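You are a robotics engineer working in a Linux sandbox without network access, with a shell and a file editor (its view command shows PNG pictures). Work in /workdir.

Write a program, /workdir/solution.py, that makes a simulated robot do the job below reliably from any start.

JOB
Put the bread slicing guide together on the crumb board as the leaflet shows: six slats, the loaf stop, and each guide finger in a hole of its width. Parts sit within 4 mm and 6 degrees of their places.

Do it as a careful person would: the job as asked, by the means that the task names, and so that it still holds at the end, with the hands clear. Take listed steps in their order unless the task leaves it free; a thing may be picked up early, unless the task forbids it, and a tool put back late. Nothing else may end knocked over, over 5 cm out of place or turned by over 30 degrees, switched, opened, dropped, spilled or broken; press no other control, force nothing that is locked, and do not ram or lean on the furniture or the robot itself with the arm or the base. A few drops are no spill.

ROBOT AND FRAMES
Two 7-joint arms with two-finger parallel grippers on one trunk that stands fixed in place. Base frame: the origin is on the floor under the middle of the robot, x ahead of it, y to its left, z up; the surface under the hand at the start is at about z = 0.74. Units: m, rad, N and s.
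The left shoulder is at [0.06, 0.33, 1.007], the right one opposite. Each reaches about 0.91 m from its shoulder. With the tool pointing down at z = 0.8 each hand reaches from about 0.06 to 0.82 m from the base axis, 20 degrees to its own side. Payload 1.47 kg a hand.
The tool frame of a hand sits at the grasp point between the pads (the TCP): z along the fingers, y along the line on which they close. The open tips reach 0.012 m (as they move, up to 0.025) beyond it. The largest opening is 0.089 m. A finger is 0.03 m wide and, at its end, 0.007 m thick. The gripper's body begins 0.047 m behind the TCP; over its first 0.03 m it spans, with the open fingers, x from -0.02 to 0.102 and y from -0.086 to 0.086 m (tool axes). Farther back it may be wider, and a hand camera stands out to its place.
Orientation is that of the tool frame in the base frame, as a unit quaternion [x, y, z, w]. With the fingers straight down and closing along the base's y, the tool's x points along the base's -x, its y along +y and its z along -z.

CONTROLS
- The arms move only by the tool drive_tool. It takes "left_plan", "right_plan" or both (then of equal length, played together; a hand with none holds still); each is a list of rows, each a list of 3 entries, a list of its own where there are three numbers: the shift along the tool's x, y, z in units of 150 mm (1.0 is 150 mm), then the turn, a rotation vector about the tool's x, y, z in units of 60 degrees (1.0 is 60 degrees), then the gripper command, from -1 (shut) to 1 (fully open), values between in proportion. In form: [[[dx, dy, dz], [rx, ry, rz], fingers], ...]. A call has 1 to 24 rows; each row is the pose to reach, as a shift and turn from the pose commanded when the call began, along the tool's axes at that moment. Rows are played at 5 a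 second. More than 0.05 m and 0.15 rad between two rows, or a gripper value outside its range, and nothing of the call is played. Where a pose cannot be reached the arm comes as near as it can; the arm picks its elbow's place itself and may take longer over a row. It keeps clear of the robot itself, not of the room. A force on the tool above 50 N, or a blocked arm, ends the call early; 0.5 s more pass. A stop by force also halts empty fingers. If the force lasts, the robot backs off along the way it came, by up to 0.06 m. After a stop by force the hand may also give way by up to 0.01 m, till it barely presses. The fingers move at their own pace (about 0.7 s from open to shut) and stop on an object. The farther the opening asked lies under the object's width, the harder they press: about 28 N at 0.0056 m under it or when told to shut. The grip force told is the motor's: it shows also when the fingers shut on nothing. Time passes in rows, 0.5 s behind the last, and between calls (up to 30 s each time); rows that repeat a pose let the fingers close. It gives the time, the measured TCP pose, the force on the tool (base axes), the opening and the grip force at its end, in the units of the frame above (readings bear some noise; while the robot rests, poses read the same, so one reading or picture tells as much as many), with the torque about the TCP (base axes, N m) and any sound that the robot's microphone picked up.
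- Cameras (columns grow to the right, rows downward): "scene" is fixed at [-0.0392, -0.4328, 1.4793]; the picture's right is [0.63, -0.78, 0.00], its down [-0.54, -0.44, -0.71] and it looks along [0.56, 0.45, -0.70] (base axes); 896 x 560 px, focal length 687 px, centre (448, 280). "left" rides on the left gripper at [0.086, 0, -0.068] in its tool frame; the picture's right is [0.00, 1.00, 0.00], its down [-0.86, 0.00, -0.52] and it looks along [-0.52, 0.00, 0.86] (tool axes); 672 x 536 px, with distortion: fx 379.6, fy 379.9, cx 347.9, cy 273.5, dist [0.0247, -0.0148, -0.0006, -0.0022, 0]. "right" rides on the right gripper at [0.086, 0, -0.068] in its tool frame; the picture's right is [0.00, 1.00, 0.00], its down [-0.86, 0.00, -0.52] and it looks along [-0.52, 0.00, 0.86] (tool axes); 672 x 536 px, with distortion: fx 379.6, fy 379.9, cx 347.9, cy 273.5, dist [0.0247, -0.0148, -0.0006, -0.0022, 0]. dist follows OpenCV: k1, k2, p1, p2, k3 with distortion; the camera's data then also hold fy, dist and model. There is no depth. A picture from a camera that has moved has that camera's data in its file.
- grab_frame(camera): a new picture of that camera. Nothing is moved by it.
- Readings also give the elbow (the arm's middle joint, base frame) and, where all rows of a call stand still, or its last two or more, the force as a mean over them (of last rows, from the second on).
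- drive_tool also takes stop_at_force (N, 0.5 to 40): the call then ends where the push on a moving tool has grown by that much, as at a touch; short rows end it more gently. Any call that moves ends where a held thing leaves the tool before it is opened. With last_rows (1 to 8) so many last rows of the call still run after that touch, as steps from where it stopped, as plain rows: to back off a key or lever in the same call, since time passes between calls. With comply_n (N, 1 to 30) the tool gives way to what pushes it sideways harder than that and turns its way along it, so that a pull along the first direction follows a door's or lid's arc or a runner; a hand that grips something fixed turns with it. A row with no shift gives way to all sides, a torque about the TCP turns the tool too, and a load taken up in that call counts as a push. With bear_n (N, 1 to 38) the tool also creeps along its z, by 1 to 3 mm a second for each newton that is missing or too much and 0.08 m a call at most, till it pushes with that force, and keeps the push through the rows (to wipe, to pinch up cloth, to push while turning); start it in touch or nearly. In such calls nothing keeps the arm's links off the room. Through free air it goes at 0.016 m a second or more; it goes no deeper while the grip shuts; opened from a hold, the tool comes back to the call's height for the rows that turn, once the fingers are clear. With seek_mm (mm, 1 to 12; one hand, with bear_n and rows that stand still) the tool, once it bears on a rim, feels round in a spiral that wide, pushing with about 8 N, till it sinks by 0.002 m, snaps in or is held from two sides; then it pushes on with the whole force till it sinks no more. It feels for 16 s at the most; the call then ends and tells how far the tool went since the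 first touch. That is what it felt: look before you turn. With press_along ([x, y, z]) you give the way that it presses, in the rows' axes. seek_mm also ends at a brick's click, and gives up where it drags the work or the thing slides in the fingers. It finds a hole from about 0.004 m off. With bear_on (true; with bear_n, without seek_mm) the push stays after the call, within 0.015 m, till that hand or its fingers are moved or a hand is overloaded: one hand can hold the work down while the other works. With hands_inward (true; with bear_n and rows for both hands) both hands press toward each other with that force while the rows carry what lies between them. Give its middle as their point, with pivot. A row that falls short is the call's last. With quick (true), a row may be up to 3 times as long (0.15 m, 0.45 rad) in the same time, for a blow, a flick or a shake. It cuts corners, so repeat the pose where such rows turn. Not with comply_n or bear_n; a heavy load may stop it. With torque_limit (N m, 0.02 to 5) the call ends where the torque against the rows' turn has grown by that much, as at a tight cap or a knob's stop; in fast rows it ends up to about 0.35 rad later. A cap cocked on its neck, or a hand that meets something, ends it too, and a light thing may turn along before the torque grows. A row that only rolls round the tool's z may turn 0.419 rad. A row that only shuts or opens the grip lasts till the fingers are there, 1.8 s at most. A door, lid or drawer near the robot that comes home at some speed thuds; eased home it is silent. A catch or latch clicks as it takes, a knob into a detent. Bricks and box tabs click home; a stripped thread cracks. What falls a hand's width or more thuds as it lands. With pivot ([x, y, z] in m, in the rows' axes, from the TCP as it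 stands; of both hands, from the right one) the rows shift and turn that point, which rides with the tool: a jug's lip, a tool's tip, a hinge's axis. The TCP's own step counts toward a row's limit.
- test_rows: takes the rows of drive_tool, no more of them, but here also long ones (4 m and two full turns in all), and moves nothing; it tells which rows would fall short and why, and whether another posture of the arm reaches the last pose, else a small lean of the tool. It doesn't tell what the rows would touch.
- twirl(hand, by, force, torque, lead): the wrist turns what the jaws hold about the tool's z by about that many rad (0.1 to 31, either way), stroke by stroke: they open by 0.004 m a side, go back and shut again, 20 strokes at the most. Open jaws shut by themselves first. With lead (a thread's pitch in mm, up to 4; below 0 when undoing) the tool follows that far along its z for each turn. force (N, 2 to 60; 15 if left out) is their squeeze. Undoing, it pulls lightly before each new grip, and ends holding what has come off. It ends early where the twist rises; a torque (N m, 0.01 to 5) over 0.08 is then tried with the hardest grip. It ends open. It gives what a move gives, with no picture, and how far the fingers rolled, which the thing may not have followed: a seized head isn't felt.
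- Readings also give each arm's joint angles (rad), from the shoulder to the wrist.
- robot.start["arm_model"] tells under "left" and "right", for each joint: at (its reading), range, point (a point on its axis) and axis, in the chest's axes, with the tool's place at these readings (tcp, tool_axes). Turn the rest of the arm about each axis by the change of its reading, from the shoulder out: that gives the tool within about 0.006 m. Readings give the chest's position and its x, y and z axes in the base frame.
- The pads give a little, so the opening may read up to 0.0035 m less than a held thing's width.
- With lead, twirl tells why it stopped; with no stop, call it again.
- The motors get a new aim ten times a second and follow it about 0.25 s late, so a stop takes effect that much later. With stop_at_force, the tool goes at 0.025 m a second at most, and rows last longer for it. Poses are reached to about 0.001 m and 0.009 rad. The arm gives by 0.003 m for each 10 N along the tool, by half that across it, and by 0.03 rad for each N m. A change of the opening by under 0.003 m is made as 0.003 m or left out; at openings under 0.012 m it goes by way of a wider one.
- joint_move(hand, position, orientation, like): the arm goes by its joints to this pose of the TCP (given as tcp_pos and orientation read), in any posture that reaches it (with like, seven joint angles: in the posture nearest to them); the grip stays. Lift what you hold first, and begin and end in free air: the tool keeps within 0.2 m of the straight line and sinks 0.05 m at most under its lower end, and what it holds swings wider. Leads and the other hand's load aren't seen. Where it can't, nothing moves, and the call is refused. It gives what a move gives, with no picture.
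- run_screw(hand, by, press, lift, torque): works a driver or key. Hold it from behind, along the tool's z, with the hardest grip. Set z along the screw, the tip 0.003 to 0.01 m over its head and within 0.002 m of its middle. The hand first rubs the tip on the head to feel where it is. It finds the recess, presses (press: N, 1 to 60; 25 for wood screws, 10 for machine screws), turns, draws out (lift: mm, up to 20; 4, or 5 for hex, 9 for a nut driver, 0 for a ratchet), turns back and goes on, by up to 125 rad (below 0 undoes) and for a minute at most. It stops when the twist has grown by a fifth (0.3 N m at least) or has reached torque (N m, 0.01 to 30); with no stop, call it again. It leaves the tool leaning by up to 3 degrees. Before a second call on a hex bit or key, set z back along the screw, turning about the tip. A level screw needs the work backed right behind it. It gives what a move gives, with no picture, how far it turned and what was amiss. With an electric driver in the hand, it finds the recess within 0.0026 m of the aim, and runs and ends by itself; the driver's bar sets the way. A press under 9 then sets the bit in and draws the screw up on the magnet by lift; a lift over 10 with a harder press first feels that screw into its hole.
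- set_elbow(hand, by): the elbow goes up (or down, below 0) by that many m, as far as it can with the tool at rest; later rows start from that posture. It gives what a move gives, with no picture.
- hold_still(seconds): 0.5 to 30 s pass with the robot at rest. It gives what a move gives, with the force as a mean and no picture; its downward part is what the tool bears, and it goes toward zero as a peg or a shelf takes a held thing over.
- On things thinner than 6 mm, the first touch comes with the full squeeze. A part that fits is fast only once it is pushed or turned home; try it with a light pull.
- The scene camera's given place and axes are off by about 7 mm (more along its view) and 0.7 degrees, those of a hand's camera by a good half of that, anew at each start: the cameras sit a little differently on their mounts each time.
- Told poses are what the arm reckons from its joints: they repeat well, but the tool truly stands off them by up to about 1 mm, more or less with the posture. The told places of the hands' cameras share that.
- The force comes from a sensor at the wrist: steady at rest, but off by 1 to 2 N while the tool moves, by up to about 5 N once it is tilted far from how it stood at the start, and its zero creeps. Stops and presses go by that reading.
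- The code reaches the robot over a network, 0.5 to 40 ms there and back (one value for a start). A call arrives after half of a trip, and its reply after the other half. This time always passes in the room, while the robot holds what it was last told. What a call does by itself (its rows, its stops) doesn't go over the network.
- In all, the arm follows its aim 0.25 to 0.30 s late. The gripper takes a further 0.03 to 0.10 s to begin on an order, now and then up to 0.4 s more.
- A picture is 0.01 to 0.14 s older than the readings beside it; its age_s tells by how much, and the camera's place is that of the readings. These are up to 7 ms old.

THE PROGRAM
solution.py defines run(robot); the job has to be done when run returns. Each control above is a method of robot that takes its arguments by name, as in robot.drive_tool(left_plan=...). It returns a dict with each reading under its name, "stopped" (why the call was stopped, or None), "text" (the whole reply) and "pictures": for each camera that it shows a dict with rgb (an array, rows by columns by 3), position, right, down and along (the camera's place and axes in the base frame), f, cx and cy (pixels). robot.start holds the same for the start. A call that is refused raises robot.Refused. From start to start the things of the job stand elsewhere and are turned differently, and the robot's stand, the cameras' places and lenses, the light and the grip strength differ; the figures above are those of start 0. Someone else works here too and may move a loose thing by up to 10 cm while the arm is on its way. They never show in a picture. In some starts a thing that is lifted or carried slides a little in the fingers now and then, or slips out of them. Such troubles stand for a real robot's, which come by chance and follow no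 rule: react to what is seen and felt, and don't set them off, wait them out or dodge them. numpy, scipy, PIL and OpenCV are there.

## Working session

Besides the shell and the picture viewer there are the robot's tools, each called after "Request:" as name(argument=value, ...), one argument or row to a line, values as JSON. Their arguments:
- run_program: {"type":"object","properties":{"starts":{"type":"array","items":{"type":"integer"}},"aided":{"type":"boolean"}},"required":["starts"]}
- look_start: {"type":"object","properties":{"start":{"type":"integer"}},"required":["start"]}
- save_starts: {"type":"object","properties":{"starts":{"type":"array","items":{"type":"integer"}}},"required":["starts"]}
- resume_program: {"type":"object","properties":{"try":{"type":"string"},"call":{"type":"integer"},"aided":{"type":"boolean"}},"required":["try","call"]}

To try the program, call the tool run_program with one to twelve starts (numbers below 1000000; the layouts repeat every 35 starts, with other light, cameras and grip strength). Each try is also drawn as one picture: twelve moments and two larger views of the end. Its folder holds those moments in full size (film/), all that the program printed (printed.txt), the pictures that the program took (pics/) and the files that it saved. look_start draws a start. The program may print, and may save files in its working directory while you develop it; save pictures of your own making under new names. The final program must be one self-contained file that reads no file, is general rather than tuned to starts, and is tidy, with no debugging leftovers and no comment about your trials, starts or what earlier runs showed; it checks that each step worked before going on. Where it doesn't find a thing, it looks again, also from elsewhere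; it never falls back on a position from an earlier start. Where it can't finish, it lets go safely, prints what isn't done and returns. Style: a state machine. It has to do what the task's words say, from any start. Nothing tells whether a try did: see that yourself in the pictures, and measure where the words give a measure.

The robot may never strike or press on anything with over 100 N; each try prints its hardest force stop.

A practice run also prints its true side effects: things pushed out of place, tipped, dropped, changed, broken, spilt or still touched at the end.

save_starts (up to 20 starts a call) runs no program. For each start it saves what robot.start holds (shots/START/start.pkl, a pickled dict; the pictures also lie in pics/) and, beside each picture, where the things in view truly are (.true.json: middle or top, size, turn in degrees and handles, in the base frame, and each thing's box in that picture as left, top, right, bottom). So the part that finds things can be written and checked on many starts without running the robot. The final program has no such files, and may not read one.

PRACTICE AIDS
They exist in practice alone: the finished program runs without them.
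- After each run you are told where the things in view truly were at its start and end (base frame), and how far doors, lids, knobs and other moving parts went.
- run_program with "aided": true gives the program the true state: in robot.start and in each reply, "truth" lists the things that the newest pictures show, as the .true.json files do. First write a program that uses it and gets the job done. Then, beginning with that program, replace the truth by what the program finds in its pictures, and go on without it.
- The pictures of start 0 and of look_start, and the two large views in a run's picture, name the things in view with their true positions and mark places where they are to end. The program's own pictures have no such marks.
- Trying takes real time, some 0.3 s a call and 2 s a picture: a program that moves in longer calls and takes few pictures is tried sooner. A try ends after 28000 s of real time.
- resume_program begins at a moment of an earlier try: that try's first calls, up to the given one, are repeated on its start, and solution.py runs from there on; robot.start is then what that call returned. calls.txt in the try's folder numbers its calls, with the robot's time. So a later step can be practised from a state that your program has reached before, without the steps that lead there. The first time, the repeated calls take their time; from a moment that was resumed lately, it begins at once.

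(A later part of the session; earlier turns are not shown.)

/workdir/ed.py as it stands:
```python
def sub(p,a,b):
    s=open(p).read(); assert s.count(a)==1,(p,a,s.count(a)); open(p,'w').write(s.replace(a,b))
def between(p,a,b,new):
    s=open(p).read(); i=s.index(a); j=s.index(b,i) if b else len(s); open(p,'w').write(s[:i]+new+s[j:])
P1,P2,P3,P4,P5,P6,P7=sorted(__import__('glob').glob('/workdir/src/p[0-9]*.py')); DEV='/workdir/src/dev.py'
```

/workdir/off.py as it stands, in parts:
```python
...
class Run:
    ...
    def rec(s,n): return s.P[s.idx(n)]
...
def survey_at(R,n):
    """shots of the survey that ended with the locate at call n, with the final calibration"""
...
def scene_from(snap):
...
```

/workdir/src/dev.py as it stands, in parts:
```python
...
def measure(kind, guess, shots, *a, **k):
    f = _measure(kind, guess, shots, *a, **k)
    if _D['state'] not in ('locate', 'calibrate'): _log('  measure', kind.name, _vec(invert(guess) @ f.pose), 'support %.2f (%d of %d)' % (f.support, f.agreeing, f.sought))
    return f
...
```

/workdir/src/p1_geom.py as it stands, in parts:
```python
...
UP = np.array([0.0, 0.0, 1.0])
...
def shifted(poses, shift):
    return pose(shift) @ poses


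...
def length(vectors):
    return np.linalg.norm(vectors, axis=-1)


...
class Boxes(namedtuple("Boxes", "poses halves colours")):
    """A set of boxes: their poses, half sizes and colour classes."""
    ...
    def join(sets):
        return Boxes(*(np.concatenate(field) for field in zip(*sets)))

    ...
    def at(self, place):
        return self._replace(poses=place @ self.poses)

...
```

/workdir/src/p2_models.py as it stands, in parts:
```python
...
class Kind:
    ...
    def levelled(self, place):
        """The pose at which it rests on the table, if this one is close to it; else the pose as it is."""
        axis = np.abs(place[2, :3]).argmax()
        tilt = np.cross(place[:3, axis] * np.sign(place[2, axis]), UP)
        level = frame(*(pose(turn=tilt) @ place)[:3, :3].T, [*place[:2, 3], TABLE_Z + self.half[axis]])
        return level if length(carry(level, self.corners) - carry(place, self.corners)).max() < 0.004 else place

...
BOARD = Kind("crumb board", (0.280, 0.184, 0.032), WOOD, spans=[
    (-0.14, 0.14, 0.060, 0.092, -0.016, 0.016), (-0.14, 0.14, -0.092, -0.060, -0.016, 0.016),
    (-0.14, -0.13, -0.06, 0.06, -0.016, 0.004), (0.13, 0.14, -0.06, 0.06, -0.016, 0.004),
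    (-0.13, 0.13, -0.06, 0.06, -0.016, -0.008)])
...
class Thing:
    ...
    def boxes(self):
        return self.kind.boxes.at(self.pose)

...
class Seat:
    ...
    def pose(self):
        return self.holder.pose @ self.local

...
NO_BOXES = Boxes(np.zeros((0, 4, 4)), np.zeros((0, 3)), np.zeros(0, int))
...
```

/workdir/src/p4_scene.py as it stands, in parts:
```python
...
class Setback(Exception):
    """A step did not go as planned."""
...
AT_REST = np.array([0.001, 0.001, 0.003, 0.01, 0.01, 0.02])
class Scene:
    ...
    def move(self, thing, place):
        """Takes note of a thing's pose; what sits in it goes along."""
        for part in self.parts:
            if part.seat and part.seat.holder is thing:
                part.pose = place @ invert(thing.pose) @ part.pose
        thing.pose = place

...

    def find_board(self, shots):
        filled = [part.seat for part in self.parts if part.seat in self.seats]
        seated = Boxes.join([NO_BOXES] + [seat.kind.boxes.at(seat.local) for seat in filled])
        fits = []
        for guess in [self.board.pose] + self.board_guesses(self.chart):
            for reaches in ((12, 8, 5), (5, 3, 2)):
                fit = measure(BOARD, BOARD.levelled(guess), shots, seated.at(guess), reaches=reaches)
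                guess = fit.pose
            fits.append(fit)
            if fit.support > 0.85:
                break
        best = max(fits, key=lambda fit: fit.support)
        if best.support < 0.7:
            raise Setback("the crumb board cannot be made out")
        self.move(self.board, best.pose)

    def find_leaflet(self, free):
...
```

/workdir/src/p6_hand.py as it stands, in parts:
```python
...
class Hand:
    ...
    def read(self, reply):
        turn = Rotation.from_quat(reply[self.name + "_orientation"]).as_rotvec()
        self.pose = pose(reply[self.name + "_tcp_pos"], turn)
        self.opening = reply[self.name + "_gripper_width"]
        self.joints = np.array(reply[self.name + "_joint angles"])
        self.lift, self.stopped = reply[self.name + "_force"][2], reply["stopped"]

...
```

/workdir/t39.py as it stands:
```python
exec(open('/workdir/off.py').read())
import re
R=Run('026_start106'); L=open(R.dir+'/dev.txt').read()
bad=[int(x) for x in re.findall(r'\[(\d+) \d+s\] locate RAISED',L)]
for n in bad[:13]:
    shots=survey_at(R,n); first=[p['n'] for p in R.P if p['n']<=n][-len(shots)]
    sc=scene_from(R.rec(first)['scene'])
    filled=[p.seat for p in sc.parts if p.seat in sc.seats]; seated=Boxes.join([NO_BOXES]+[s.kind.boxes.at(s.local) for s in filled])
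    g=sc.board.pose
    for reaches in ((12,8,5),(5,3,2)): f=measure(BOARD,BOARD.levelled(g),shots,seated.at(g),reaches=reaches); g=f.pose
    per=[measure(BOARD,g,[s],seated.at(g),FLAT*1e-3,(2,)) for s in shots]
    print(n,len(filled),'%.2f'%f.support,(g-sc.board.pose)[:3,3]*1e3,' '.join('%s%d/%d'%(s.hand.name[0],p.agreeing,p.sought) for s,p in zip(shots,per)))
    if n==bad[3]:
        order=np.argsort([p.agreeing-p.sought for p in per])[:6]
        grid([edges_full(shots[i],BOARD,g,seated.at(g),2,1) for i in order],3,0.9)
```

```bash
cd /workdir && cat src/p7*.py
```

```text
# ---------------------------------------------------------------- the job

SURVEY_SPOTS = np.array([(0.50, 0.45), (0.76, 0.42), (0.70, 0.10), (0.48, 0.10)])
CLOSE_VIEWS = ((-1.9, 0), (0, 0.35), (1.9, 0))
MAX_SETBACKS, MAX_SEARCHES, MAX_ATTEMPTS, MAX_STOP_JAMS = 12, 3, 6, 3
MAX_PROUD = 0.0045
IN_HAND = np.array([0.001, 0.0005, 0.001, 0.005, 0.012, 0.005])
SLID_IN_HAND = np.array([0.005, 0.0005, 0.005, 0.025, 0.08, 0.025])


def sidestep(count, size):
    """A level step in a direction that differs with each count; none for a count under 1."""
    return size * (count > 0) * np.array([np.cos(2.4 * count), np.sin(2.4 * count), 0])


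class Job:
    """The state machine. Each state is a method that does one step, checks it and returns the next state.

    A step that fails raises a Setback. That, a refused call or any other error leads to the state recover.
    """

    def __init__(self, robot):
        self.robot = robot
        self.hands = left, right = Hand(robot, "left", 1), Hand(robot, "right", -1)
        left.partner, right.partner = right, left
        self.scene = Scene()
        self.move, self.shots, self.shunned = None, [], []
        self.calibrated, self.checked_step = False, None
        self.fewest_open = len(self.scene.seats)
        self.surveys = self.searches = self.setbacks = self.attempts = self.jams = 0

    def run(self):
        state = self.withdraw
        while state:
            try:
                state = state()
            except Exception as trouble:
                print(f"{state.__name__}: {trouble}")
                self.setbacks += 1
                state = self.recover if self.setbacks < 2 * MAX_SETBACKS else self.report

    # ---- finding things

    def withdraw(self):
        """Gets the hands clear, to look at everything anew."""
        for hand in self.hands:
            hand.go_home()
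            hand.let_go(MAX_OPENING)
        self.move = None
        return self.survey if self.setbacks < MAX_SETBACKS else self.report

    def survey(self):
        """Takes pictures of the whole table, each time from somewhat different places."""
        self.shots = []
        for hand in self.hands:
            for x, y in SURVEY_SPOTS + sidestep(self.surveys, 0.04)[:2]:
                hand.swing_to(hand.viewpoint(x, y * hand.side))
                self.shots.append(hand.look())
            hand.swing_to(hand.home)
        self.surveys += 1
        return self.look_closely

    def look_closely(self):
        """Takes pictures from all round the board, and round the spots where something unknown seemed to lie."""
        board = self.scene.board.pose if self.calibrated else self.scene.board_guesses(Chart(self.shots))[0]
        for hand in self.hands:
            obstacles = self.scene.obstacles(hand)
            spots = [board[:3, 3]] + [spot for spot in self.scene.suspects if spot[1] * hand.side > 0]
            for spot, (turn, lean) in itertools.product(spots, CLOSE_VIEWS):
                view = hand.view_of(spot, turn + sidestep(self.surveys - 1, 0.4)[0], lean)
                if hand.posture(view).reachable() and free_room(hand, view, hand.body(), obstacles) > 0.025:
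                    hand.travel(view, obstacles)
                    self.shots.append(hand.look())
            hand.go_home()
        return self.locate if self.calibrated else self.calibrate

    def calibrate(self):
        """Learns from the pictures of the board how the cameras sit on the hands."""
        guesses = self.scene.board_guesses(Chart(self.shots))
        fit, errors = max((calibration(self.hands, guess, self.shots) for guess in guesses),
                          key=lambda result: result[0].support)
        if fit.support < 0.8:
            raise Setback("the pictures of the board do not agree")
        for hand, error in zip(self.hands, errors):
            hand.mount_error = error
        for shot in self.shots:
            shot.classify()
        self.scene.board.pose, self.calibrated = fit.pose, True
        return self.locate

    def locate(self):
        """Finds all the things. If a part stays missing after some more looks, the work goes on without it."""
        self.scene.review(self.shots)
        self.checked_step = self.scene.due_step()
        if not self.scene.missing():
            self.searches = 0
        elif self.searches < MAX_SEARCHES:
            self.searches += 1
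            print("not found yet: " + ", ".join(kind.name for kind in self.scene.missing()))
            return self.survey
        return self.choose

    # ---- bringing a part to its seat

    def choose(self):
        """Plans the next move. A step of the leaflet is done only when fresh pictures show its seats filled."""
        open_seats = len(self.scene.open_seats())
        if self.scene.due_step() != self.checked_step:
            return self.withdraw
        if not open_seats:
            return self.report
        if open_seats < self.fewest_open:
            self.fewest_open, self.setbacks = open_seats, 0
        self.move = Planner(self.scene, self.hands, self.shunned).next_move(may_nudge=self.setbacks < MAX_SETBACKS / 2)
        self.shunned.append(self.move.part.pose @ self.move.pick)
        self.attempts = self.jams = 0
        for hand in self.hands:
            if hand is not self.move.hand or hand.twisted():
                hand.go_home()
        return self.approach

    def approach(self):
        """Goes over the part, and makes sure twice on the way down that it still lies there."""
        hand, part, move = self.move.hand, self.move.part, self.move
        hand.travel(lookout(move), self.scene.obstacles(hand))
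        hand.set_opening(MAX_OPENING)
        shot = hand.look()
        if part.seat:
            self.scene.update(part.seat.holder, [shot])
        self.confirm(part, shot)
        hand.set_opening(move.opening)
        hand.go_straight(clear_of(part, part.pose @ move.pick, move.opening))
        self.confirm(part, hand.look())
        return self.nudge if isinstance(move, Nudge) else self.grip

    def confirm(self, part, shot):
        spread = IN_SEAT if part.seat else FLAT if part.kind.on_table(part.pose) else AT_REST
        measured = self.scene.update(part, [shot], spread).support > 0.66
        if not self.scene.shows(part, [shot], 0.6 if measured else 0.85):
            raise Setback(f"the {part.kind.name} is not where it was")

    def grip(self):
        """Takes the part and lifts it free. One that is stuck, or brings its holder along, is put back."""
        hand, part, move = self.move.hand, self.move.part, self.move
        pick = part.pose @ move.pick
        hand.settle(clear_of(part, pick, move.opening))
        tare = hand.weight()
        if hand.feel(pick, TOUCH):
            raise Setback(f"the hand met something on its way to the {part.kind.name}")
        hand.settle(pick)
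        if not hand.take(move.width, yielding=not part.seat and not part.kind.on_table(part.pose)):
            hand.let_go(move.opening)
            raise Setback(f"the jaws did not close on the {part.kind.name}")
        hand.load = Thing(part.kind, invert(move.grasp))
        self.scene.parts.remove(part)
        stuck = hand.feel(out_of_place(part, hand.pose), PULL) or hand.weight() - tare > MAX_WEIGHT
        self.check_hold()
        return self.put_back if stuck else self.carry

    def put_back(self):
        """Lets a stuck part go where it was. A loose one may be cocked in a seat, and gets a press on its high end."""
        hand, part, move = self.move.hand, self.move.part, self.move
        hand.feel(part.pose @ move.pick, PUSH)
        hand.let_go(move.opening)
        self.scene.parts.append(part)
        hand.go_straight(clear_of(part, hand.pose, move.opening))
        hand.go_home()
        self.move = None if part.seat else Planner(self.scene, self.hands).nudge(part, [np.zeros(3)])
        if not self.move:
            raise Setback(f"the {part.kind.name} did not come along")
        return self.approach

    def nudge(self):
        """Presses on the part with the shut fingertips and drags it. New pictures will show what has come of it."""
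        hand, part, move = self.move.hand, self.move.part, self.move
        self.setbacks += 1
        if not hand.feel(shifted(part.pose @ move.pick, -UP * 0.025), TOUCH):
            raise Setback(f"the {part.kind.name} was not felt")
        hand.drag(move.way)
        return self.withdraw

    def carry(self):
        """Brings the part close to its seat, and measures there how it lies in the hand."""
        hand, seat = self.move.hand, self.move.seat
        self.attempts += 1
        if self.attempts > MAX_ATTEMPTS:
            raise Setback(f"the {seat.kind.name} cannot be brought into its seat")
        fits = []
        for view in self.load_views():
            hand.travel(view, self.scene.obstacles(hand))
            self.check_hold()
            shot = hand.look(past_load=False)
            fits.append(self.measure_load(shot))
            if fits[-1].support > 0.75:
                break
        fits = [fit for fit in fits if fit.share > 0.75]
        if not fits:
            self.attempts = MAX_ATTEMPTS
            raise Setback(f"the {seat.kind.name} cannot be made out in the hand")
        hand.load.pose = max(fits, key=lambda fit: fit.agreeing).pose
        self.find_holder(shot)
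        self.move = Planner(self.scene, self.hands).placement(self.move, [seat] + self.scene.due_seats())
        hand.load.pose = invert(self.move.grasp)
        return self.align if self.move.seat is seat else self.carry

    def load_views(self):
        """Yields poses near the seat that the hand gets to, first those where its load stands out from the ground."""
        hand, seat, boxes = self.move.hand, self.move.seat, self.scene.boxes()
        hover = over_seat(seat, seat.pose @ invert(hand.load.pose))
        high = raised(hover, hand.body(), TABLE_Z + 0.04 if seat.holder is TABLE else TRAVEL_Z)
        views = drawn_in(hand, shifted(high, np.outer((0, 0.05, -0.05, 0.1, -0.1), unit(high[:3, 1] * [1, 1, 0]))))
        alike = Boxes(*(field[boxes.colours == seat.kind.colour] for field in boxes)).grown(0.004)

        def blur(view):
            outline = carry(view @ hand.load.pose, seat.kind.corners)
            hits = alike.entries((view @ hand.told_mount)[:3, 3], outline)
            return np.isfinite(hits).any(1).mean() + 3 * length(view[:3, 3] - high[:3, 3])

        obstacles = self.scene.obstacles(hand)
        for view in sorted(views[free_room(hand, views, hand.body(), obstacles) > 0.005], key=blur) + [hover]:
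            if route(hand, hand.pose, view, hand.body(), obstacles):
                yield view

    def check_hold(self):
        if not self.move.hand.holds():
            raise Setback(f"the {self.move.part.kind.name} has left the hand")

    def measure_load(self, shot):
        """Fits the held part in the tool frame: as it was gripped, unless it clearly fits better as having slid."""
        load, blockers = self.move.hand.load, self.scene.boxes()
        searches = (IN_HAND, (6, 4, 2)), (SLID_IN_HAND, (12, 6, 3, 2)), (SLID_IN_HAND, (24, 12, 6, 3, 2))
        fits = [measure(load.kind, shot.tool @ load.pose, [shot], blockers, spread, reaches, shot.tool)
                for spread, reaches in searches]
        doubts = [10 * shot.sees_through(load.kind.boxes.at(fit.pose)) for fit in fits]
        fits = [fit._replace(agreeing=fit.agreeing * (1 - doubt)) for fit, doubt in zip(fits, doubts)]
        best = fits[np.argmax([fit.agreeing - 1.5 * index for index, fit in enumerate(fits)])]
        return best._replace(pose=invert(shot.tool) @ best.pose)

    def find_holder(self, shot):
        holder, hand = self.move.seat.holder, self.move.hand
        if holder is not TABLE:
            fit = self.scene.update(holder, [shot], extra=hand.load.boxes.at(shot.tool))
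            if fit.share < 0.66 and fit.sought > ENOUGH_EDGES / 2:
                raise Setback(f"the {holder.kind.name} is not where it was")

    def align(self):
        """Holds the part just over its seat, by a picture taken from right there; after jams, a little aside."""
        hand, seat, grasp = self.move.hand, self.move.seat, self.move.grasp
        hand.travel(over_seat(seat, seat.pose @ grasp), self.scene.obstacles(hand))
        self.find_holder(hand.look())
        hand.settle(shifted(over_seat(seat, seat.pose @ grasp), sidestep(self.jams - 1, 0.0008)))
        self.check_hold()
        return self.insert

    def insert(self):
        """Lowers the part till it bears, and checks that it does so on the floor of its seat.

        A jam turns the loaf stop in the jaws, which hardly shows from edge-on; so that part is soon gripped anew.
        """
        hand, seat = self.move.hand, self.move.seat
        hover = hand.pose
        seated = shifted(hover, -UP * (seat.depth + HOVER))
        bears = hand.feel(shifted(seated, -UP * 0.011), PUSH)
        self.check_hold()
        if bears and hand.pose[2, 3] - seated[2, 3] < (HOVER if seat.holder is TABLE else MAX_PROUD):
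            return self.release
        hand.go_straight(hover)
        self.jams += 1
        if seat.kind is STOP and self.jams >= MAX_STOP_JAMS:
            self.attempts = MAX_ATTEMPTS
        return self.carry

    def release(self):
        """Lets go, draws back, and checks in a picture that the part has stayed."""
        hand, part, seat = self.move.hand, self.move.part, self.move.seat
        hand.let_go(self.move.width + RELEASE_ROOM)
        part.pose, part.seat = seat.pose, None if seat.holder is TABLE else seat
        self.scene.parts.append(part)
        hand.go_straight(clear_of(part, hand.pose, hand.opening))
        hand.rise()
        if seat.holder is TABLE:
            self.setbacks += 1
            if not part.kind.on_table(part.pose) or self.setbacks >= MAX_SETBACKS:
                return self.withdraw
        if not self.scene.shows(part, [hand.look()]):
            raise Setback(f"the {part.kind.name} has not stayed where it was put")
        self.move = None
        return self.choose

    # ---- coping with setbacks, and ending

    def recover(self):
        """A part that is still in the hand gets another attempt, or else is put down. Then all is looked at anew."""
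        if not self.move:
            return self.withdraw
        hand = self.move.hand
        hand.pause()
        if hand.holds() and self.attempts < MAX_ATTEMPTS and self.setbacks < MAX_SETBACKS:
            self.attempts += 1
            return self.carry
        if hand.holds():
            return self.put_down
        hand.load = None
        return self.withdraw

    def put_down(self):
        """Lowers what the hand holds till it bears, on a clear spot of the table if it gets there, and lets go."""
        hand = self.move.hand
        for _ in range(3):
            with contextlib.suppress(Setback):
                hand.rise()
                move = Planner(self.scene, self.hands).placement(self.move, [])
                hand.travel(drawn_in(hand, shifted(move.seat.pose @ move.grasp, UP * 0.06)), self.scene.obstacles(hand))
                break
        if hand.holds():
            hand.feel(shifted(hand.pose, UP * (TABLE_Z + 0.001 - hand_boxes(hand.opening).lowest(hand.pose))), TOUCH)
        hand.let_go(hand.opening + 2 * RELEASE_ROOM)
        return self.withdraw

    def report(self):
        undone = [f"{seat.kind.name} (step {seat.step})" for seat in self.scene.open_seats()]
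        print("Not done: " + ", ".join(undone) if undone else "The slicing guide is put together.")
        return None


def run(robot):
    Job(robot).run()
```

```bash
cd /workdir && cat src/p3*.py
```

```text
# ---------------------------------------------------------------- pictures

TABLE_TINT = np.array([-0.20, 0.17])
Edges = namedtuple("Edges", "points pixels normals weights sought")
FLAT = np.array([0.01, 0.01, 0.0004, 0.002, 0.002, 0.1])
FREE = np.array([0.01, 0.01, 0.01, 0.1, 0.1, 0.1])
ENOUGH_EDGES = 21


class Fit(namedtuple("Fit", "pose agreeing sought")):
    """A measured pose, with the weight of the edges that agree with it and of all that should be in view."""

    @property
    def share(self):
        return self.agreeing / max(self.sought, 1)

    @property
    def support(self):
        """Like the share, but less where few edges are in view."""
        return self.agreeing / max(self.sought, ENOUGH_EDGES)


def told_camera(picture):
    place = frame(picture["right"], picture["down"], picture["along"], picture["position"])
    return pose(place[:3, 3], turn_of(place))


def sample(image, pixels, interpolation=cv2.INTER_LINEAR):
    pixels = pixels.astype(np.float32)
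    return cv2.remap(image, pixels[..., 0], pixels[..., 1], interpolation)


class Shot:
    """A picture of a hand camera, with a colour class for each pixel. Boxes on the tool hide a part of it."""

    def __init__(self, hand, picture, hidden):
        self.hand, self.hidden = hand, hidden
        self.told = told_camera(picture)
        self.tool = self.told @ invert(hand.told_mount)
        self.focal = np.array([picture["f"], picture.get("fy", picture["f"])])
        self.centre = np.array([picture["cx"], picture["cy"]]) - 0.5
        self.distortion = picture.get("dist", np.zeros(5))
        self.image = np.asarray(picture["rgb"], np.float32)
        self.classify()

    @property
    def camera(self):
        return self.told @ self.hand.mount_error

    def pixels(self, points):
        """Pixels of points given in the camera's frame."""
        flat = points[..., :2] / np.maximum(points[..., 2:], 1e-3)
        x, y = np.moveaxis(np.clip(flat, -3, 3), -1, 0)
        k1, k2, p1, p2, k3 = self.distortion
        square = np.minimum(x * x + y * y, 1.6)
        radial = 1 + square * (k1 + square * (k2 + square * k3))
        bent = np.stack([x * radial + 2 * p1 * x * y + p2 * (square + 2 * x * x),
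                         y * radial + 2 * p2 * x * y + p1 * (square + 2 * y * y)], -1)
        return bent * self.focal + self.centre

    def project(self, points):
        return self.pixels(carry(invert(self.camera), points))

    def classes_at(self, points):
        framed = np.pad(self.classes, 1)
        pixels = np.clip(self.project(points) + 1.5, 0, np.array(framed.shape[::-1]) - 1).astype(int)
        return framed[pixels[..., 1], pixels[..., 0]]

    def outline_mask(self, boxes):
        mask = np.zeros(self.image.shape[:2], np.uint8)
        for place, half in zip(boxes.poses, boxes.halves):
            corners = np.round(self.project(carry(place, SIGNS * half))).astype(np.int32)
            cv2.fillConvexPoly(mask, cv2.convexHull(corners), 1)
        return mask

    def classify(self):
        """Colour classes, judged against the table's blue so that the camera's cast drops out."""
        self.mask = self.outline_mask(self.hidden.at(self.tool))
        smooth = cv2.GaussianBlur(self.image, (0, 0), 1.0) + 4
        tint = np.log(smooth[..., ::2] / smooth[..., 1:2])
        light = smooth[..., 1]
        usable = ((self.mask == 0) & (light > 50))[::4, ::4]
        tints, lights = tint[::4, ::4][usable], light[::4, ::4][usable]
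        if self.hand.table_tint is None:
            self.hand.table_tint = tints[np.argsort(tints[:, 1] - tints[:, 0])[int(0.9 * len(tints))]]
        table = length(tints - self.hand.table_tint) < 0.08
        if table.mean() > 0.1:
            self.hand.table_tint, self.hand.table_light = np.median(tints[table], 0), np.median(lights[table])
        red, blue = np.moveaxis(tint - self.hand.table_tint + TABLE_TINT, -1, 0)
        light = light / self.hand.table_light
        classes = np.where(light > 0.6, PALE, BLACK).astype(np.uint8)
        classes[blue < -0.15] = WOOD
        classes[(red > 0.025) & (red + 0.75 * blue > -0.005) & (light < 1.35)] = BROWN
        clipped = cv2.dilate((smooth.max(2) > 250).astype(np.uint8), np.ones((7, 7), np.uint8))
        classes[(blue - red > 0.2) & (light < 2) & (clipped == 0)] = BLUE
        classes[self.mask > 0] = UNSEEN
        self.classes = classes

    def agreement(self, kind, place, blockers):
        """Share of the points in a thing that show its colour, of those in plain view; 1 if too few are."""
        points = carry(place, kind.core)
        classes = self.classes_at(points)
        entries = blockers.grown(0.002).entries(self.camera[:3, 3], points)
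        clear = ~np.isin(classes, (UNSEEN, BLACK)) & (entries > 1).all(1)
        return np.mean(classes[clear] == kind.colour) if clear.mean() > 0.25 else 1.0

    def sees_through(self, boxes):
        """The share of their outline, short of its rim, in which the table shows."""
        inner = cv2.erode(self.outline_mask(boxes), np.ones((7, 7), np.uint8)) > 0
        return np.sum(self.classes[inner] == BLUE) / max(inner.sum(), 1)

    def votes(self, points, colour, known):
        """For each point, how much this picture speaks for an unknown thing of that colour there; 0 if it is hidden."""
        classes = self.classes_at(points)
        margins = np.where(known.colours == colour, 0.0015, -0.001)
        entries = known.grown(margins[:, None]).entries(self.camera[:3, 3], points)
        explained = np.isin(known.colours[entries.argmin(1)], (colour, MOTLEY)) & np.isfinite(entries.min(1))
        votes = np.where(classes == colour, np.where(explained, 0.1, 1), -1.5)
        return votes * (entries.min(1) > 1) * ~np.isin(classes, (UNSEEN, BLACK))

    def find_edges(self, kind, place, blockers, reach):
        """Looks for a thing's edges within reach (pixels) of where its pose puts them.

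        Each edge in view has about the same weight, however many points it has.
        """
        eye = self.camera[:3, 3]
        points, ways, lines, outward = edge_points(kind, carry(invert(place), eye))
        pixels = self.project(carry(place, points))
        tangents = unit(self.project(carry(place, points + 0.001 * ways)) - pixels)
        normals = tangents[:, ::-1] * [-1, 1]
        normals *= np.sign(dot(self.project(carry(place, points + 0.001 * outward)) - pixels, normals))[:, None]
        border = reach + 4
        clear = ((pixels > border) & (pixels < np.array(self.image.shape[1::-1]) - border)).all(1)
        for step in (-3, 0, 3):
            clear &= sample(self.mask, (pixels + step * normals)[None], cv2.INTER_NEAREST)[0] == 0
        if len(blockers.poses):
            entries = blockers.grown(0.0005).entries(eye, carry(place, points + 0.001 * outward))
            clear &= entries.min(1) > 0.995
            if kind not in (BOARD, RACK):
                behind = entries.argmin(1)
                clear &= np.isinf(entries.min(1)) | (blockers.colours[behind] != kind.colour)
        points, lines, pixels, normals, tangents = (row[clear] for row in (points, lines, pixels, normals, tangents))
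        if not len(points):
            return Edges(points, pixels, normals, np.zeros(0), 0)
        offsets, found = self.strongest_steps(kind, pixels, normals, tangents, reach)
        weights = np.minimum(8 / np.bincount(lines)[lines], 1)
        pixels = pixels + offsets[:, None] * normals
        return Edges(points[found], pixels[found], normals[found], weights[found], weights.sum())

    def strongest_steps(self, kind, pixels, normals, tangents, reach):
        """Along each normal, the offset of the best step out of the thing's colour."""
        steps = np.arange(-reach - 2.5, reach + 2.6, 0.5)
        line = pixels[:, None] + steps[:, None] * normals[:, None]
        profile = sum(sample(self.image, line + side * tangents[:, None]) for side in (-1, 0, 1)) / 3
        own = sample(self.classes, line, cv2.INTER_NEAREST) == kind.colour
        change = profile[:, 5:-3] - profile[:, 3:-5]
        inside, outside = own[:, :-8], own[:, 8:]
        if kind in (BOARD, RACK):
            slope, belief = -change[..., :2].mean(2), 0.3 + 0.7 * inside
        else:
            slope, belief = length(change), (0.3 + 0.7 * inside) * (1 - 0.9 * outside)
        strength = slope / np.sqrt(profile[:, 4:-4].mean(2) + 10) * belief
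        peaks = (slope[:, 1:-1] >= slope[:, 2:]) & (slope[:, 1:-1] > slope[:, :-2])
        scores = np.minimum(strength[:, 1:-1], 2.5) * peaks * np.exp(-0.5 * (steps[5:-5] / reach) ** 2)
        rows, best = np.arange(len(pixels)), scores.argmax(1)
        before, peak, after = (slope[rows, best + step] for step in range(3))
        fraction = 0.25 * (before - after) / np.minimum(before - 2 * peak + after, -1e-6)
        return steps[5:-5][best] + fraction, scores.max(1) > 0.35


def edge_points(kind, eye):
    """Points on the edges by which a thing is measured from this eye, as along_lines gives them, and the ways out."""
    if kind in (BOARD, RACK):
        ring = np.array([(1, 1, 1), (1, -1, 1), (-1, -1, 1), (-1, 1, 1)]) * kind.half
        points, ways, lines = BOARD_EDGES if kind is BOARD else along_lines(ring, np.roll(ring, -1, 0), 0.005)
        return points, ways, lines, np.cross(UP, ways)
    ahead = unit(-eye)
    across = unit(np.cross(ahead, np.eye(3)[np.abs(ahead).argmin()]))
    rays = (kind.corners - eye) @ np.stack([across, np.cross(ahead, across), ahead], 1)
    flat = (rays[:, :2] / np.maximum(rays[:, 2:], 1e-3)).astype(np.float32)
    ring = kind.corners[cv2.convexHull(flat, returnPoints=False)[:, 0]]
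    spans = np.roll(ring, -1, 0) - ring
    long = length(spans) > 0.005
    spacing = np.clip(length(spans[long]) / 12, 0.0015, 0.025 * max(length(eye), 0.08))
    points, ways, lines = along_lines(ring[long], (ring + spans)[long], spacing)
    outward = unit(np.cross(ways, points - eye))
    return points, ways, lines, outward * np.sign(dot(outward, points))[:, None]


def adjust(kind, shots, blockers, place_of, camera_of, spread, reaches):
    """Finds the unknowns that lay a thing's edges on those of the pictures.

    place_of(x) and camera_of(x, shot) give the poses for the unknowns x, which are expected within their
    spread of zero. Gives x and the fit.
    """
    x = np.zeros(len(spread))
    nudges = np.diag(spread * 1e-3)
    for reach in reaches:
        edges = [shot.find_edges(kind, shot.camera @ invert(camera_of(x, shot)) @ place_of(x),
                                 blockers, reach) for shot in shots]

        def misses(x):
            place = place_of(x)
            return np.concatenate([
                dot(shot.pixels(carry(invert(camera_of(x, shot)) @ place, points)) - pixels, normals)
                for shot, (points, pixels, normals, *_) in zip(shots, edges)])

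        miss = misses(x)
        slopes = np.stack([misses(x + nudge) - miss for nudge in nudges], 1) * 1e3
        step = np.zeros(len(x))
        for scale in np.maximum(reach * np.array([1, 0.5, 0.3, 0.2, 0.2]), 0.4):
            weights = 0.15 / (scale ** 2 + (miss + slopes @ step) ** 2)
            step = -np.linalg.solve(slopes.T @ (slopes * weights[:, None]) + np.eye(len(x)),
                                    slopes.T @ (weights * miss) + x / spread)
        x = x + step * spread
    agreeing = np.concatenate([edge.weights for edge in edges]) @ (np.abs(misses(x)) < 1.2)
    return x, Fit(place_of(x), agreeing, sum(edge.sought for edge in edges))


def measure(kind, guess, shots, blockers, spread=FLAT, reaches=(8, 5, 3, 2), pivot=None):
    """A thing's pose near a guess. The spread is along the pivot's axes, or else the base axes at its middle."""
    pivot = pose(guess[:3, 3]) if pivot is None else pivot
    relative = invert(pivot) @ guess

    def place_of(x):
        return pivot @ pose(x[:3], x[3:]) @ relative

    return adjust(kind, shots, blockers, place_of, lambda x, shot: shot.camera, spread, reaches)[1]


def calibration(hands, guess, shots):
    """Fits the board's pose and the mounts of the hand cameras to pictures of the board from all round.

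    Gives the board's fit and the error of each mount.
    """
    spread = np.concatenate([FLAT] + [[0.004] * 3 + [0.012] * 3] * len(hands)
                            + [[0.0004] * 3 + [0.0008] * 3] * len(shots))

    def part(x, index):
        return pose(x[6 * index:6 * index + 3], x[6 * index + 3:6 * index + 6])

    def camera_of(x, shot):
        return shot.told @ part(x, 1 + len(hands) + shots.index(shot)) @ part(x, 1 + hands.index(shot.hand))

    x, fit = adjust(BOARD, shots, NO_BOXES, lambda x: guess @ part(x, 0), camera_of, spread, (14, 10, 6, 4, 2, 2))
    return fit, [part(x, 1 + index) for index in range(len(hands))]


class Chart:
    """What some pictures show at each cell of a grid over the table."""

    CELL = 0.004
    XS, YS = np.arange(0.16, 1.16, CELL), np.arange(-0.84, 0.84, CELL)

    def __init__(self, shots):
        self.shots = shots
        self.grid = np.stack(np.meshgrid(self.XS, self.YS, TABLE_Z, indexing="ij"), -1)[:, :, 0]
        self.layers = {}
        blue = cv2.morphologyEx(self.bare(0).astype(np.uint8), cv2.MORPH_OPEN, np.ones((12, 12), np.uint8))
        self.table = np.zeros(blue.shape, np.float32)
        if blue.any():
            cv2.fillConvexPoly(self.table, cv2.convexHull(cv2.findNonZero(blue)), 1)
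        self.near_table = cv2.dilate(self.table, np.ones((11, 11), np.uint8))

    def count(self, height, *colours):
        """In how many pictures each cell, at this height over the table, shows one of the colours."""
        if height not in self.layers:
            self.layers[height] = np.array([shot.classes_at(self.grid + UP * height) for shot in self.shots])
        return np.isin(self.layers[height], colours).sum(0).astype(np.float32)

    def share(self, height, colours, others):
        own = self.count(height, *colours)
        return self.near_table * own / (own + self.count(height, *others) + 0.2)

    def bare(self, height):
        """Cells through which some picture sees the table."""
        return np.minimum(self.count(height, BLUE), 1)

    def empty(self, height):
        """Cells that are bare or lie beyond the table's edges."""
        return np.maximum(self.bare(height), 0.8 * (1 - self.table))

    def outside(self, place, half):
        """Cells that a rectangle leaves free."""
        return (np.abs(carry(invert(place), self.grid)[..., :2]) > half[:2]).any(-1)

    def roomy_spots(self, radius):
        """Evenly spread points of the table that lie at least that far from its edges."""
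        inner = cv2.distanceTransform(np.pad(self.table, 1).astype(np.uint8), cv2.DIST_L2, 3)[1:-1, 1:-1]
        return self.grid[::10, ::10][inner[::10, ::10] * self.CELL > radius]

    def scan(self, half, inside, around, yaws, band=0.012, strictness=1):
        """Yields the poses of rectangles on the table, by how well they fit the maps for inside and rim."""
        size = int((length(half[:2]) + 2 * band) / self.CELL) + 1
        dx, dy = np.mgrid[-size:size + 1, -size:size + 1] * self.CELL
        best, best_yaw = np.zeros(inside.shape, np.float32), np.zeros(inside.shape)
        for yaw in yaws:
            out = np.maximum(np.abs(dx * np.cos(yaw) + dy * np.sin(yaw)) - half[0],
                             np.abs(dy * np.cos(yaw) - dx * np.sin(yaw)) - half[1])
            filled, rimmed = (
                cv2.filter2D(image, -1, (kernel / kernel.sum()).astype(np.float32), borderType=cv2.BORDER_CONSTANT)
                for image, kernel in ((inside, out < 0), (around, (out > 0.002) & (out < 0.002 + band))))
            score = filled ** strictness * rimmed
            best_yaw[score > best] = yaw
            best = np.maximum(best, score)
        while best.max() > 0.3:
            cell = np.unravel_index(best.argmax(), best.shape)
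            place = pose(self.grid[cell], UP * best_yaw[cell])
            yield place
            best *= self.outside(place, half + 0.012)


class Space:
    """The space over the table, in cells, without those through which some picture sees the table."""

    HEIGHTS = np.arange(0.002, 0.15, Chart.CELL)

    def __init__(self, chart):
        self.shots, self.random = chart.shots, np.random.default_rng(0)
        self.corner = chart.grid[0, 0] + UP * self.HEIGHTS[0]
        self.scores = np.zeros(chart.table.shape + self.HEIGHTS.shape, np.float32)
        self.points = (chart.grid[chart.near_table > 0][:, None] + self.HEIGHTS[:, None] * UP).reshape(-1, 3)
        for shot in self.shots:
            self.points = self.points[shot.classes_at(self.points) != BLUE]
        self.classes = np.array([shot.classes_at(self.points) for shot in self.shots])
        self.traces = self.points[:0]

    def cells(self, points):
        indices = np.clip((points - self.corner) / Chart.CELL + 0.5, 0, np.array(self.scores.shape) - 1).astype(int)
        return tuple(np.moveaxis(indices, -1, 0))

    def trace(self, colour, known):
        """Scores the cells by what speaks for a thing of that colour besides the known ones."""
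        counts = (self.classes == colour).sum(0)
        points = self.points[counts >= 2]
        points = points[known.gaps(pose(points), np.zeros(3), enough=0.001) > 0]
        votes = np.array([shot.votes(points, colour, known) for shot in self.shots])
        scores = votes.sum(0) / ((votes != 0).sum(0) + 1)
        self.scores[:] = -0.5
        self.scores[self.cells(self.points[(counts == 1) & ((self.classes != UNSEEN).sum(0) == 1)])] = 0.3
        self.scores[self.cells(points)] = scores
        self.traces = points[scores > 0.35]

    def rule_out(self, kind, place):
        """Keeps later searches away from this pose."""
        near = (np.abs(carry(invert(place), self.traces)) < kind.half + 0.008).all(1)
        self.scores[self.cells(self.traces[near])] = 0
        self.traces = self.traces[~near]

    def search(self, kind, level):
        """The pose at which a thing best fills the traced cells, by ever finer random steps; None if it fills too few.

        With level, only poses are tried at which it rests on the table with a face.
        """
        if len(self.traces) < 12:
            return None
        if level:
            spots = self.random.choice(self.traces, 1500) * [1, 1, 0] + UP * TABLE_Z
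            floors = pose(spots, np.outer(self.random.uniform(0, np.pi, len(spots)), UP))
            poses = np.concatenate([floors @ kind.resting(axis)[0] for axis in range(3)])
        else:
            poses = pose(self.random.choice(self.traces, 12000), Rotation.random(12000, self.random).as_rotvec())
        for spread in np.geomspace(1, 0.1, 9):
            points = kind.core @ np.swapaxes(poses[:, :3, :3], 1, 2) + poses[:, None, :3, 3]
            scores = self.scores[self.cells(points)].mean(1) - 10 * np.maximum(TABLE_Z - points[..., 2].min(1), 0)
            best = poses[np.argsort(-scores)[:60]]
            shifts, turns = spread * self.random.normal(size=(2, 20, len(best), 3))
            if level:
                upright = np.abs(best[:, 2, :3])
                shifts, turns = shifts * (1 - upright), turns * upright
            steps = pose(shifts * (0.003 + 0.2 * kind.half), turns * (0.06 + 3 * kind.half))
            poses = np.concatenate([best, (best @ steps).reshape(-1, 4, 4)])
        return best[0] if scores.max() > 0.1 else None
```

```bash
cd /workdir && time python t39.py
```

```text
135 0 0.67 [-0.3945 -0.2279  0.0414] l199/205 l184/185 l299/327 l259/322 r0/0 r0/0 r180/193 r132/132 l135/330 l323/330 l185/329 r146/330 r145/319 r52/321
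330 2 0.67 [-0.4284 -0.1704 -0.4093] l222/222 l122/128 l317/318 l329/330 r0/0 r0/0 r140/150 r117/147 l124/325 l294/298 l233/330 r150/330 r80/326 r32/322
380 2 0.70 [-0.409  -0.3378 -0.205 ] l257/257 l210/210 l312/317 l314/326 r0/0 r0/0 r196/264 r105/106 l133/330 l329/330 l198/326 r157/330 r121/310 r64/317
855 6 0.65 [-0.2848 -0.2792 -0.2073] l187/218 l174/198 l314/322 l299/322 r0/0 r0/0 r170/216 r82/110 l123/330 l313/330 l209/326 r133/330 r110/312 r65/319
1165 13 0.67 [-0.3808  1.0278 -0.7252] l139/139 l32/37 l213/214 l248/250 r0/0 r0/0 r49/114 r109/137 l198/216 l211/212 l177/225 r80/220 r20/218 r29/250
1215 13 0.69 [-0.2485  0.8894 -1.0257] l196/196 l111/111 l217/217 l249/250 r0/0 r0/0 r180/187 r45/121 l103/224 l219/219 l198/223 r86/225 r67/201 r38/248
1265 13 0.65 [-0.0223  0.8313 -1.009 ] l175/175 l58/61 l211/210 l217/224 r0/0 r0/0 r134/142 r95/189 l128/225 l185/185 l140/228 r77/221 r58/205 r34/241
1427 14 0.68 [-1.7969  0.3244 -0.1261] l161/163 l96/100 l189/189 l214/218 r0/0 r0/0 r95/166 r86/130 l107/163 l200/200 l131/205 r74/195 r69/200 r35/224
1477 14 0.64 [-1.5196  0.4248 -0.234 ] l144/144 l29/33 l195/195 l195/196 r0/0 r0/0 r93/93 r109/111 l135/181 l167/170 l19/212 r75/199 r51/193 r26/225
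1829 19 0.67 [ 0.2171 -0.9868 -0.3577] l41/49 l26/32 l130/130 l126/131 r0/0 r0/0 r94/99 r33/44 l44/107 l130/130 l100/142 r42/124 r43/131 r26/131
1879 19 0.68 [ 0.109  -0.9509 -0.286 ] l81/83 l66/71 l129/129 l129/134 r0/0 r0/0 r109/124 r37/40 l37/107 l130/130 l101/143 r47/135 r34/122 r20/130
1929 19 0.66 [ 0.2508 -1.0448 -0.381 ] l81/81 l35/38 l126/126 l99/104 r0/0 r0/0 r94/95 r62/72 l74/133 l97/113 l66/139 r43/131 r33/115 r36/129
1979 19 0.69 [ 0.2205 -0.993   0.0793] l49/53 l52/55 l132/132 l113/127 r0/0 r0/0 r106/110 r41/43 l37/107 l131/131 l90/141 r45/133 r33/120 r63/130
real	0m14.727s
user	0m14.341s
sys	0m0.528s
```

```bash
cd /workdir && cat > t40.py <<'EOF'
exec(open('/workdir/off.py').read())
import re
for run in sys.argv[1:]:
    R=Run(run); L=open(R.dir+'/dev.txt').read()
    calls=[int(x) for x in re.findall(r'\[(\d+) \d+s\] locate',L)]
    for n in sorted(set(calls))[1::2]:
        try:
            shots=survey_at(R,n); first=[p['n'] for p in R.P if p['n']<=n][-len(shots)]
            sc=scene_from(R.rec(first)['scene'])
        except Exception as e: print(run,n,'skip',e); continue
        filled=[p.seat for p in sc.parts if p.seat in sc.seats]; seated=Boxes.join([NO_BOXES]+[s.kind.boxes.at(s.local) for s in filled])
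        out=[]
        for g in [sc.board.pose, sc.board.pose@pose(turn=UP*np.pi), shifted(sc.board.pose,np.array([.02,0,0])), shifted(sc.board.pose,np.array([0,.03,0])),sc.board.pose@pose((0.017,0,0))]:
            for reaches in ((12,8,5),(5,3,2)): f=measure(BOARD,BOARD.levelled(g),shots,seated.at(g),reaches=reaches); g=f.pose
            out.append('%.2f(%4.1f)'%(f.support,1e3*length(g[:3,3]-sc.board.pose[:3,3])))
        print(run,n,len(filled),*out,flush=True)
EOF
ls runs | grep 026; time python t40.py 026_start106 $(ls runs | grep 026_ | grep -v 106 | head -2)
```

```text
026_start106
026_start113
026_start116
026_start120
026_start124
026_start132
026_start106 135 0 0.67( 0.5) 0.30( 0.4) 0.21(17.9) 0.34(30.0) 0.36(22.2)
026_start106 330 2 0.67( 0.6) 0.28( 5.5) 0.19(17.9) 0.34(30.2) 0.34(22.1)
026_start106 430 2 0.74( 0.7) 0.29( 0.7) 0.20(17.8) 0.38(29.9) 0.37(22.2)
026_start106 614 4 0.71( 0.6) 0.29( 5.7) 0.18(18.1) 0.35(30.0) 0.36(22.3)
026_start106 855 6 0.65( 0.4) 0.28( 5.7) 0.17(18.1) 0.33(30.0) 0.36(22.4)
026_start106 1165 13 0.67( 1.3) 0.25( 1.2) 0.14(18.7) 0.37(31.3) 0.33(21.6)
026_start106 1265 13 0.65( 1.3) 0.24( 1.1) 0.13(19.2) 0.31(31.2) 0.32(15.3)
026_start106 1427 14 0.68( 1.8) 0.25( 1.8) 0.11(20.2) 0.31(31.7) 0.31(22.3)
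026_start106 1527 14 0.71( 1.4) 0.28( 1.4) 0.11(20.3) 0.32(31.5) 0.34(21.9)
026_start106 1829 19 0.67( 1.1) 0.29( 1.1) 0.09(25.3) 0.40(38.0) 0.23(16.8)
026_start106 1929 19 0.66( 1.1) 0.29( 1.2) 0.08(21.4) 0.45(38.0) 0.25(17.1)
026_start106 2029 19 0.70( 1.1) 0.30( 1.1) 0.09(25.5) 0.46(38.1) 0.24(17.0)
026_start113 133 0 0.91( 0.1) 0.41( 0.1) 0.30(18.5) 0.54(30.0) 0.53(22.0)
026_start113 480 6 0.98( 0.6) 0.40( 0.5) 0.28(18.1) 0.54(29.7) 0.53(22.6)
026_start113 645 7 0.99( 0.4) 0.41( 5.4) 0.26(18.4) 0.55(29.8) 0.54(22.6)
026_start113 900 10 0.96( 0.1) 0.32( 0.1) 0.22(18.4) 0.47(30.6) 0.53(16.0)
026_start113 1132 11 0.96( 0.4) 0.33( 0.4) 0.22(18.4) 0.49(30.2) 0.51(15.8)
026_start113 1321 13 0.97( 0.1) 0.33( 0.1) 0.19(18.5) 0.50(30.0) 0.45(22.8)
026_start113 1650 17 0.94( 1.7) 0.36( 1.7) 0.13(21.9) 0.36(24.6) 0.42(14.3)
026_start113 1849 18 0.95( 1.8) 0.38( 1.7) 0.11(22.6) 0.38(24.7) 0.38(21.5)
026_start116 172 1 0.98( 0.3) 0.40( 0.2) 0.29(18.3) 0.51(30.3) 0.51(21.8)
026_start116 442 6 0.95( 0.5) 0.40( 0.5) 0.26(18.7) 0.51(30.4) 0.51(21.8)
026_start116 778 13 0.98( 0.7) 0.31( 0.8) 0.18(18.3) 0.52(31.0) 0.47(21.8)
real	0m39.626s
user	0m38.589s
sys	0m0.951s
```

```bash
cd /workdir && cat > t40.py <<'EOF'
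exec(open('/workdir/off.py').read())
import re
for run in sys.argv[1:]:
    R=Run(run); L=open(R.dir+'/dev.txt').read()
    calls=[int(x) for x in re.findall(r'\[(\d+) \d+s\] locate',L)]
    for n in sorted(set(calls))[1::2]:
        try:
            shots=survey_at(R,n); first=[p['n'] for p in R.P if p['n']<=n][-len(shots)]
            sc=scene_from(R.rec(first)['scene'])
        except Exception as e: print(run,n,'skip',e); continue
        filled=[p.seat for p in sc.parts if p.seat in sc.seats]; seated=Boxes.join([NO_BOXES]+[s.kind.boxes.at(s.local) for s in filled])
        out=[]
        for g in [sc.board.pose, sc.board.pose@pose(turn=UP*np.pi), shifted(sc.board.pose,np.array([.02,0,0])), shifted(sc.board.pose,np.array([0,.03,0])),sc.board.pose@pose((0.017,0,0))]:
            for reaches in ((12,8,5),(5,3,2)): f=measure(BOARD,BOARD.levelled(g),shots,seated.at(g),reaches=reaches); g=f.pose
            alone=[measure(BOARD,g,[s],seated.at(g),AT_REST,(4,2)) for s in shots]
            out.append('%.2f/%.2f(%4.1f)'%(f.support,sum(a.agreeing for a in alone)/sum(a.sought for a in alone),1e3*length(g[:3,3]-sc.board.pose[:3,3])))
            if len(out)==1: out.append('max own shift %.1f'%max(1e3*length(a.pose[:3,3]-g[:3,3]) for a in alone))
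        print(run,n,len(filled),*out,flush=True)
EOF
time python t40.py 026_start106 026_start113 026_start116
```

```text
026_start106 135 0 0.67/0.97( 0.5) max own shift 2.3 0.30/0.41( 0.4) 0.21/0.31(17.9) 0.34/0.51(30.0) 0.36/0.53(22.2)
026_start106 330 2 0.67/1.00( 0.6) max own shift 2.3 0.28/0.43( 5.5) 0.19/0.27(17.9) 0.34/0.53(30.2) 0.34/0.53(22.1)
026_start106 430 2 0.74/1.00( 0.7) max own shift 2.4 0.29/0.41( 0.7) 0.20/0.27(17.8) 0.38/0.53(29.9) 0.37/0.53(22.2)
026_start106 614 4 0.71/1.00( 0.6) max own shift 2.6 0.29/0.43( 5.7) 0.18/0.27(18.1) 0.35/0.53(30.0) 0.36/0.53(22.3)
026_start106 855 6 0.65/0.95( 0.4) max own shift 2.6 0.28/0.42( 5.7) 0.17/0.26(18.1) 0.33/0.52(30.0) 0.36/0.54(22.4)
026_start106 1165 13 0.67/1.00( 1.3) max own shift 2.6 0.25/0.34( 1.2) 0.14/0.23(18.7) 0.37/0.52(31.3) 0.33/0.49(21.6)
026_start106 1265 13 0.65/0.99( 1.3) max own shift 2.5 0.24/0.34( 1.1) 0.13/0.21(19.2) 0.31/0.52(31.2) 0.32/0.51(15.3)
026_start106 1427 14 0.68/0.99( 1.8) max own shift 2.8 0.25/0.35( 1.8) 0.11/0.13(20.2) 0.31/0.48(31.7) 0.31/0.48(22.3)
026_start106 1527 14 0.71/1.00( 1.4) max own shift 2.2 0.28/0.36( 1.4) 0.11/0.13(20.3) 0.32/0.49(31.5) 0.34/0.50(21.9)
026_start106 1829 19 0.67/0.97( 1.1) max own shift 2.4 0.29/0.40( 1.1) 0.09/0.09(25.3) 0.40/0.62(38.0) 0.23/0.43(16.8)
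026_start106 1929 19 0.66/0.97( 1.1) max own shift 2.2 0.29/0.43( 1.2) 0.08/0.11(21.4) 0.45/0.65(38.0) 0.25/0.42(17.1)
026_start106 2029 19 0.70/0.98( 1.1) max own shift 2.3 0.30/0.42( 1.1) 0.09/0.12(25.5) 0.46/0.65(38.1) 0.24/0.40(17.0)
026_start113 133 0 0.91/0.96( 0.1) max own shift 1.3 0.41/0.43( 0.1) 0.30/0.30(18.5) 0.54/0.54(30.0) 0.53/0.54(22.0)
026_start113 480 6 0.98/1.00( 0.6) max own shift 1.0 0.40/0.41( 0.5) 0.28/0.28(18.1) 0.54/0.54(29.7) 0.53/0.54(22.6)
026_start113 645 7 0.99/1.00( 0.4) max own shift 1.0 0.41/0.42( 5.4) 0.26/0.29(18.4) 0.55/0.55(29.8) 0.54/0.55(22.6)
026_start113 900 10 0.96/1.00( 0.1) max own shift 1.3 0.32/0.33( 0.1) 0.22/0.23(18.4) 0.47/0.48(30.6) 0.53/0.54(16.0)
026_start113 1132 11 0.96/0.99( 0.4) max own shift 1.0 0.33/0.34( 0.4) 0.22/0.24(18.4) 0.49/0.49(30.2) 0.51/0.52(15.8)
026_start113 1321 13 0.97/0.99( 0.1) max own shift 1.1 0.33/0.35( 0.1) 0.19/0.20(18.5) 0.50/0.51(30.0) 0.45/0.48(22.8)
026_start113 1650 17 0.94/0.99( 1.7) max own shift 1.2 0.36/0.39( 1.7) 0.13/0.16(21.9) 0.36/0.39(24.6) 0.42/0.43(14.3)
026_start113 1849 18 0.95/0.97( 1.8) max own shift 0.8 0.38/0.40( 1.7) 0.11/0.13(22.6) 0.38/0.39(24.7) 0.38/0.39(21.5)
026_start116 172 1 0.98/0.99( 0.3) max own shift 0.8 0.40/0.41( 0.2) 0.29/0.29(18.3) 0.51/0.51(30.3) 0.51/0.52(21.8)
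026_start116 442 6 0.95/1.00( 0.5) max own shift 1.2 0.40/0.41( 0.5) 0.26/0.27(18.7) 0.51/0.52(30.4) 0.51/0.53(21.8)
026_start116 778 13 0.98/1.00( 0.7) max own shift 1.2 0.31/0.33( 0.8) 0.18/0.20(18.3) 0.52/0.53(31.0) 0.47/0.49(21.8)
real	0m45.319s
user	0m44.647s
sys	0m0.836s
```

```bash
cd /workdir && cat t34.py && python - <<'EOF'
from ed import *
sub(P4,'''        best = max(fits, key=lambda fit: fit.support)
        if best.support < 0.7:
            raise Setback("the crumb board cannot be made out")
        self.move(self.board, best.pose)
''','''        best = max(fits, key=lambda fit: fit.support).pose
        alone = [measure(BOARD, best, [shot], seated.at(best), AT_REST, (4, 2)) for shot in shots]
        if sum(fit.agreeing for fit in alone) <= 0.75 * sum(fit.sought for fit in alone):
            raise Setback("the crumb board cannot be made out")
        self.move(self.board, best)
''')
sub(P4,'''    def find_board(self, shots):
''','''    def find_board(self, shots):
        """Fits the board to all pictures at once, and checks it in each alone, as each camera pose is a little off."""
''')
EOF
sed -n '/def find_board/,/def find_leaflet/p' src/p4_scene.py; awk 'length>120' src/p*.py
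```

```text
exec(open('/workdir/off.py').read())
R=Run('016_start19'); n=1283
shots=survey_at(R,n); first=[p['n'] for p in R.P if p['n']<=n][-len(shots)]
sc=scene_from(R.rec(first)['scene']); print(len(sc.parts),[k.name for k in sc.missing()])
t=time.time(); sc.review(shots); print(time.time()-t,len(sc.parts),len(sc.open_seats()),[(p.kind.name,p.position,p.pose[2,:3]) for p in sc.parts if not p.seat])
old=located(R,n); print(len(old.parts),len(old.open_seats()),[(p.kind.name,p.position,p.pose[2,:3]) for p in old.parts if not p.seat])
    def find_board(self, shots):
        """Fits the board to all pictures at once, and checks it in each alone, as each camera pose is a little off."""
        filled = [part.seat for part in self.parts if part.seat in self.seats]
        seated = Boxes.join([NO_BOXES] + [seat.kind.boxes.at(seat.local) for seat in filled])
        fits = []
        for guess in [self.board.pose] + self.board_guesses(self.chart):
            for reaches in ((12, 8, 5), (5, 3, 2)):
                fit = measure(BOARD, BOARD.levelled(guess), shots, seated.at(guess), reaches=reaches)
                guess = fit.pose
            fits.append(fit)
            if fit.support > 0.85:
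                break
        best = max(fits, key=lambda fit: fit.support).pose
        alone = [measure(BOARD, best, [shot], seated.at(best), AT_REST, (4, 2)) for shot in shots]
        if sum(fit.agreeing for fit in alone) <= 0.75 * sum(fit.sought for fit in alone):
            raise Setback("the crumb board cannot be made out")
        self.move(self.board, best)

    def find_leaflet(self, free):
```

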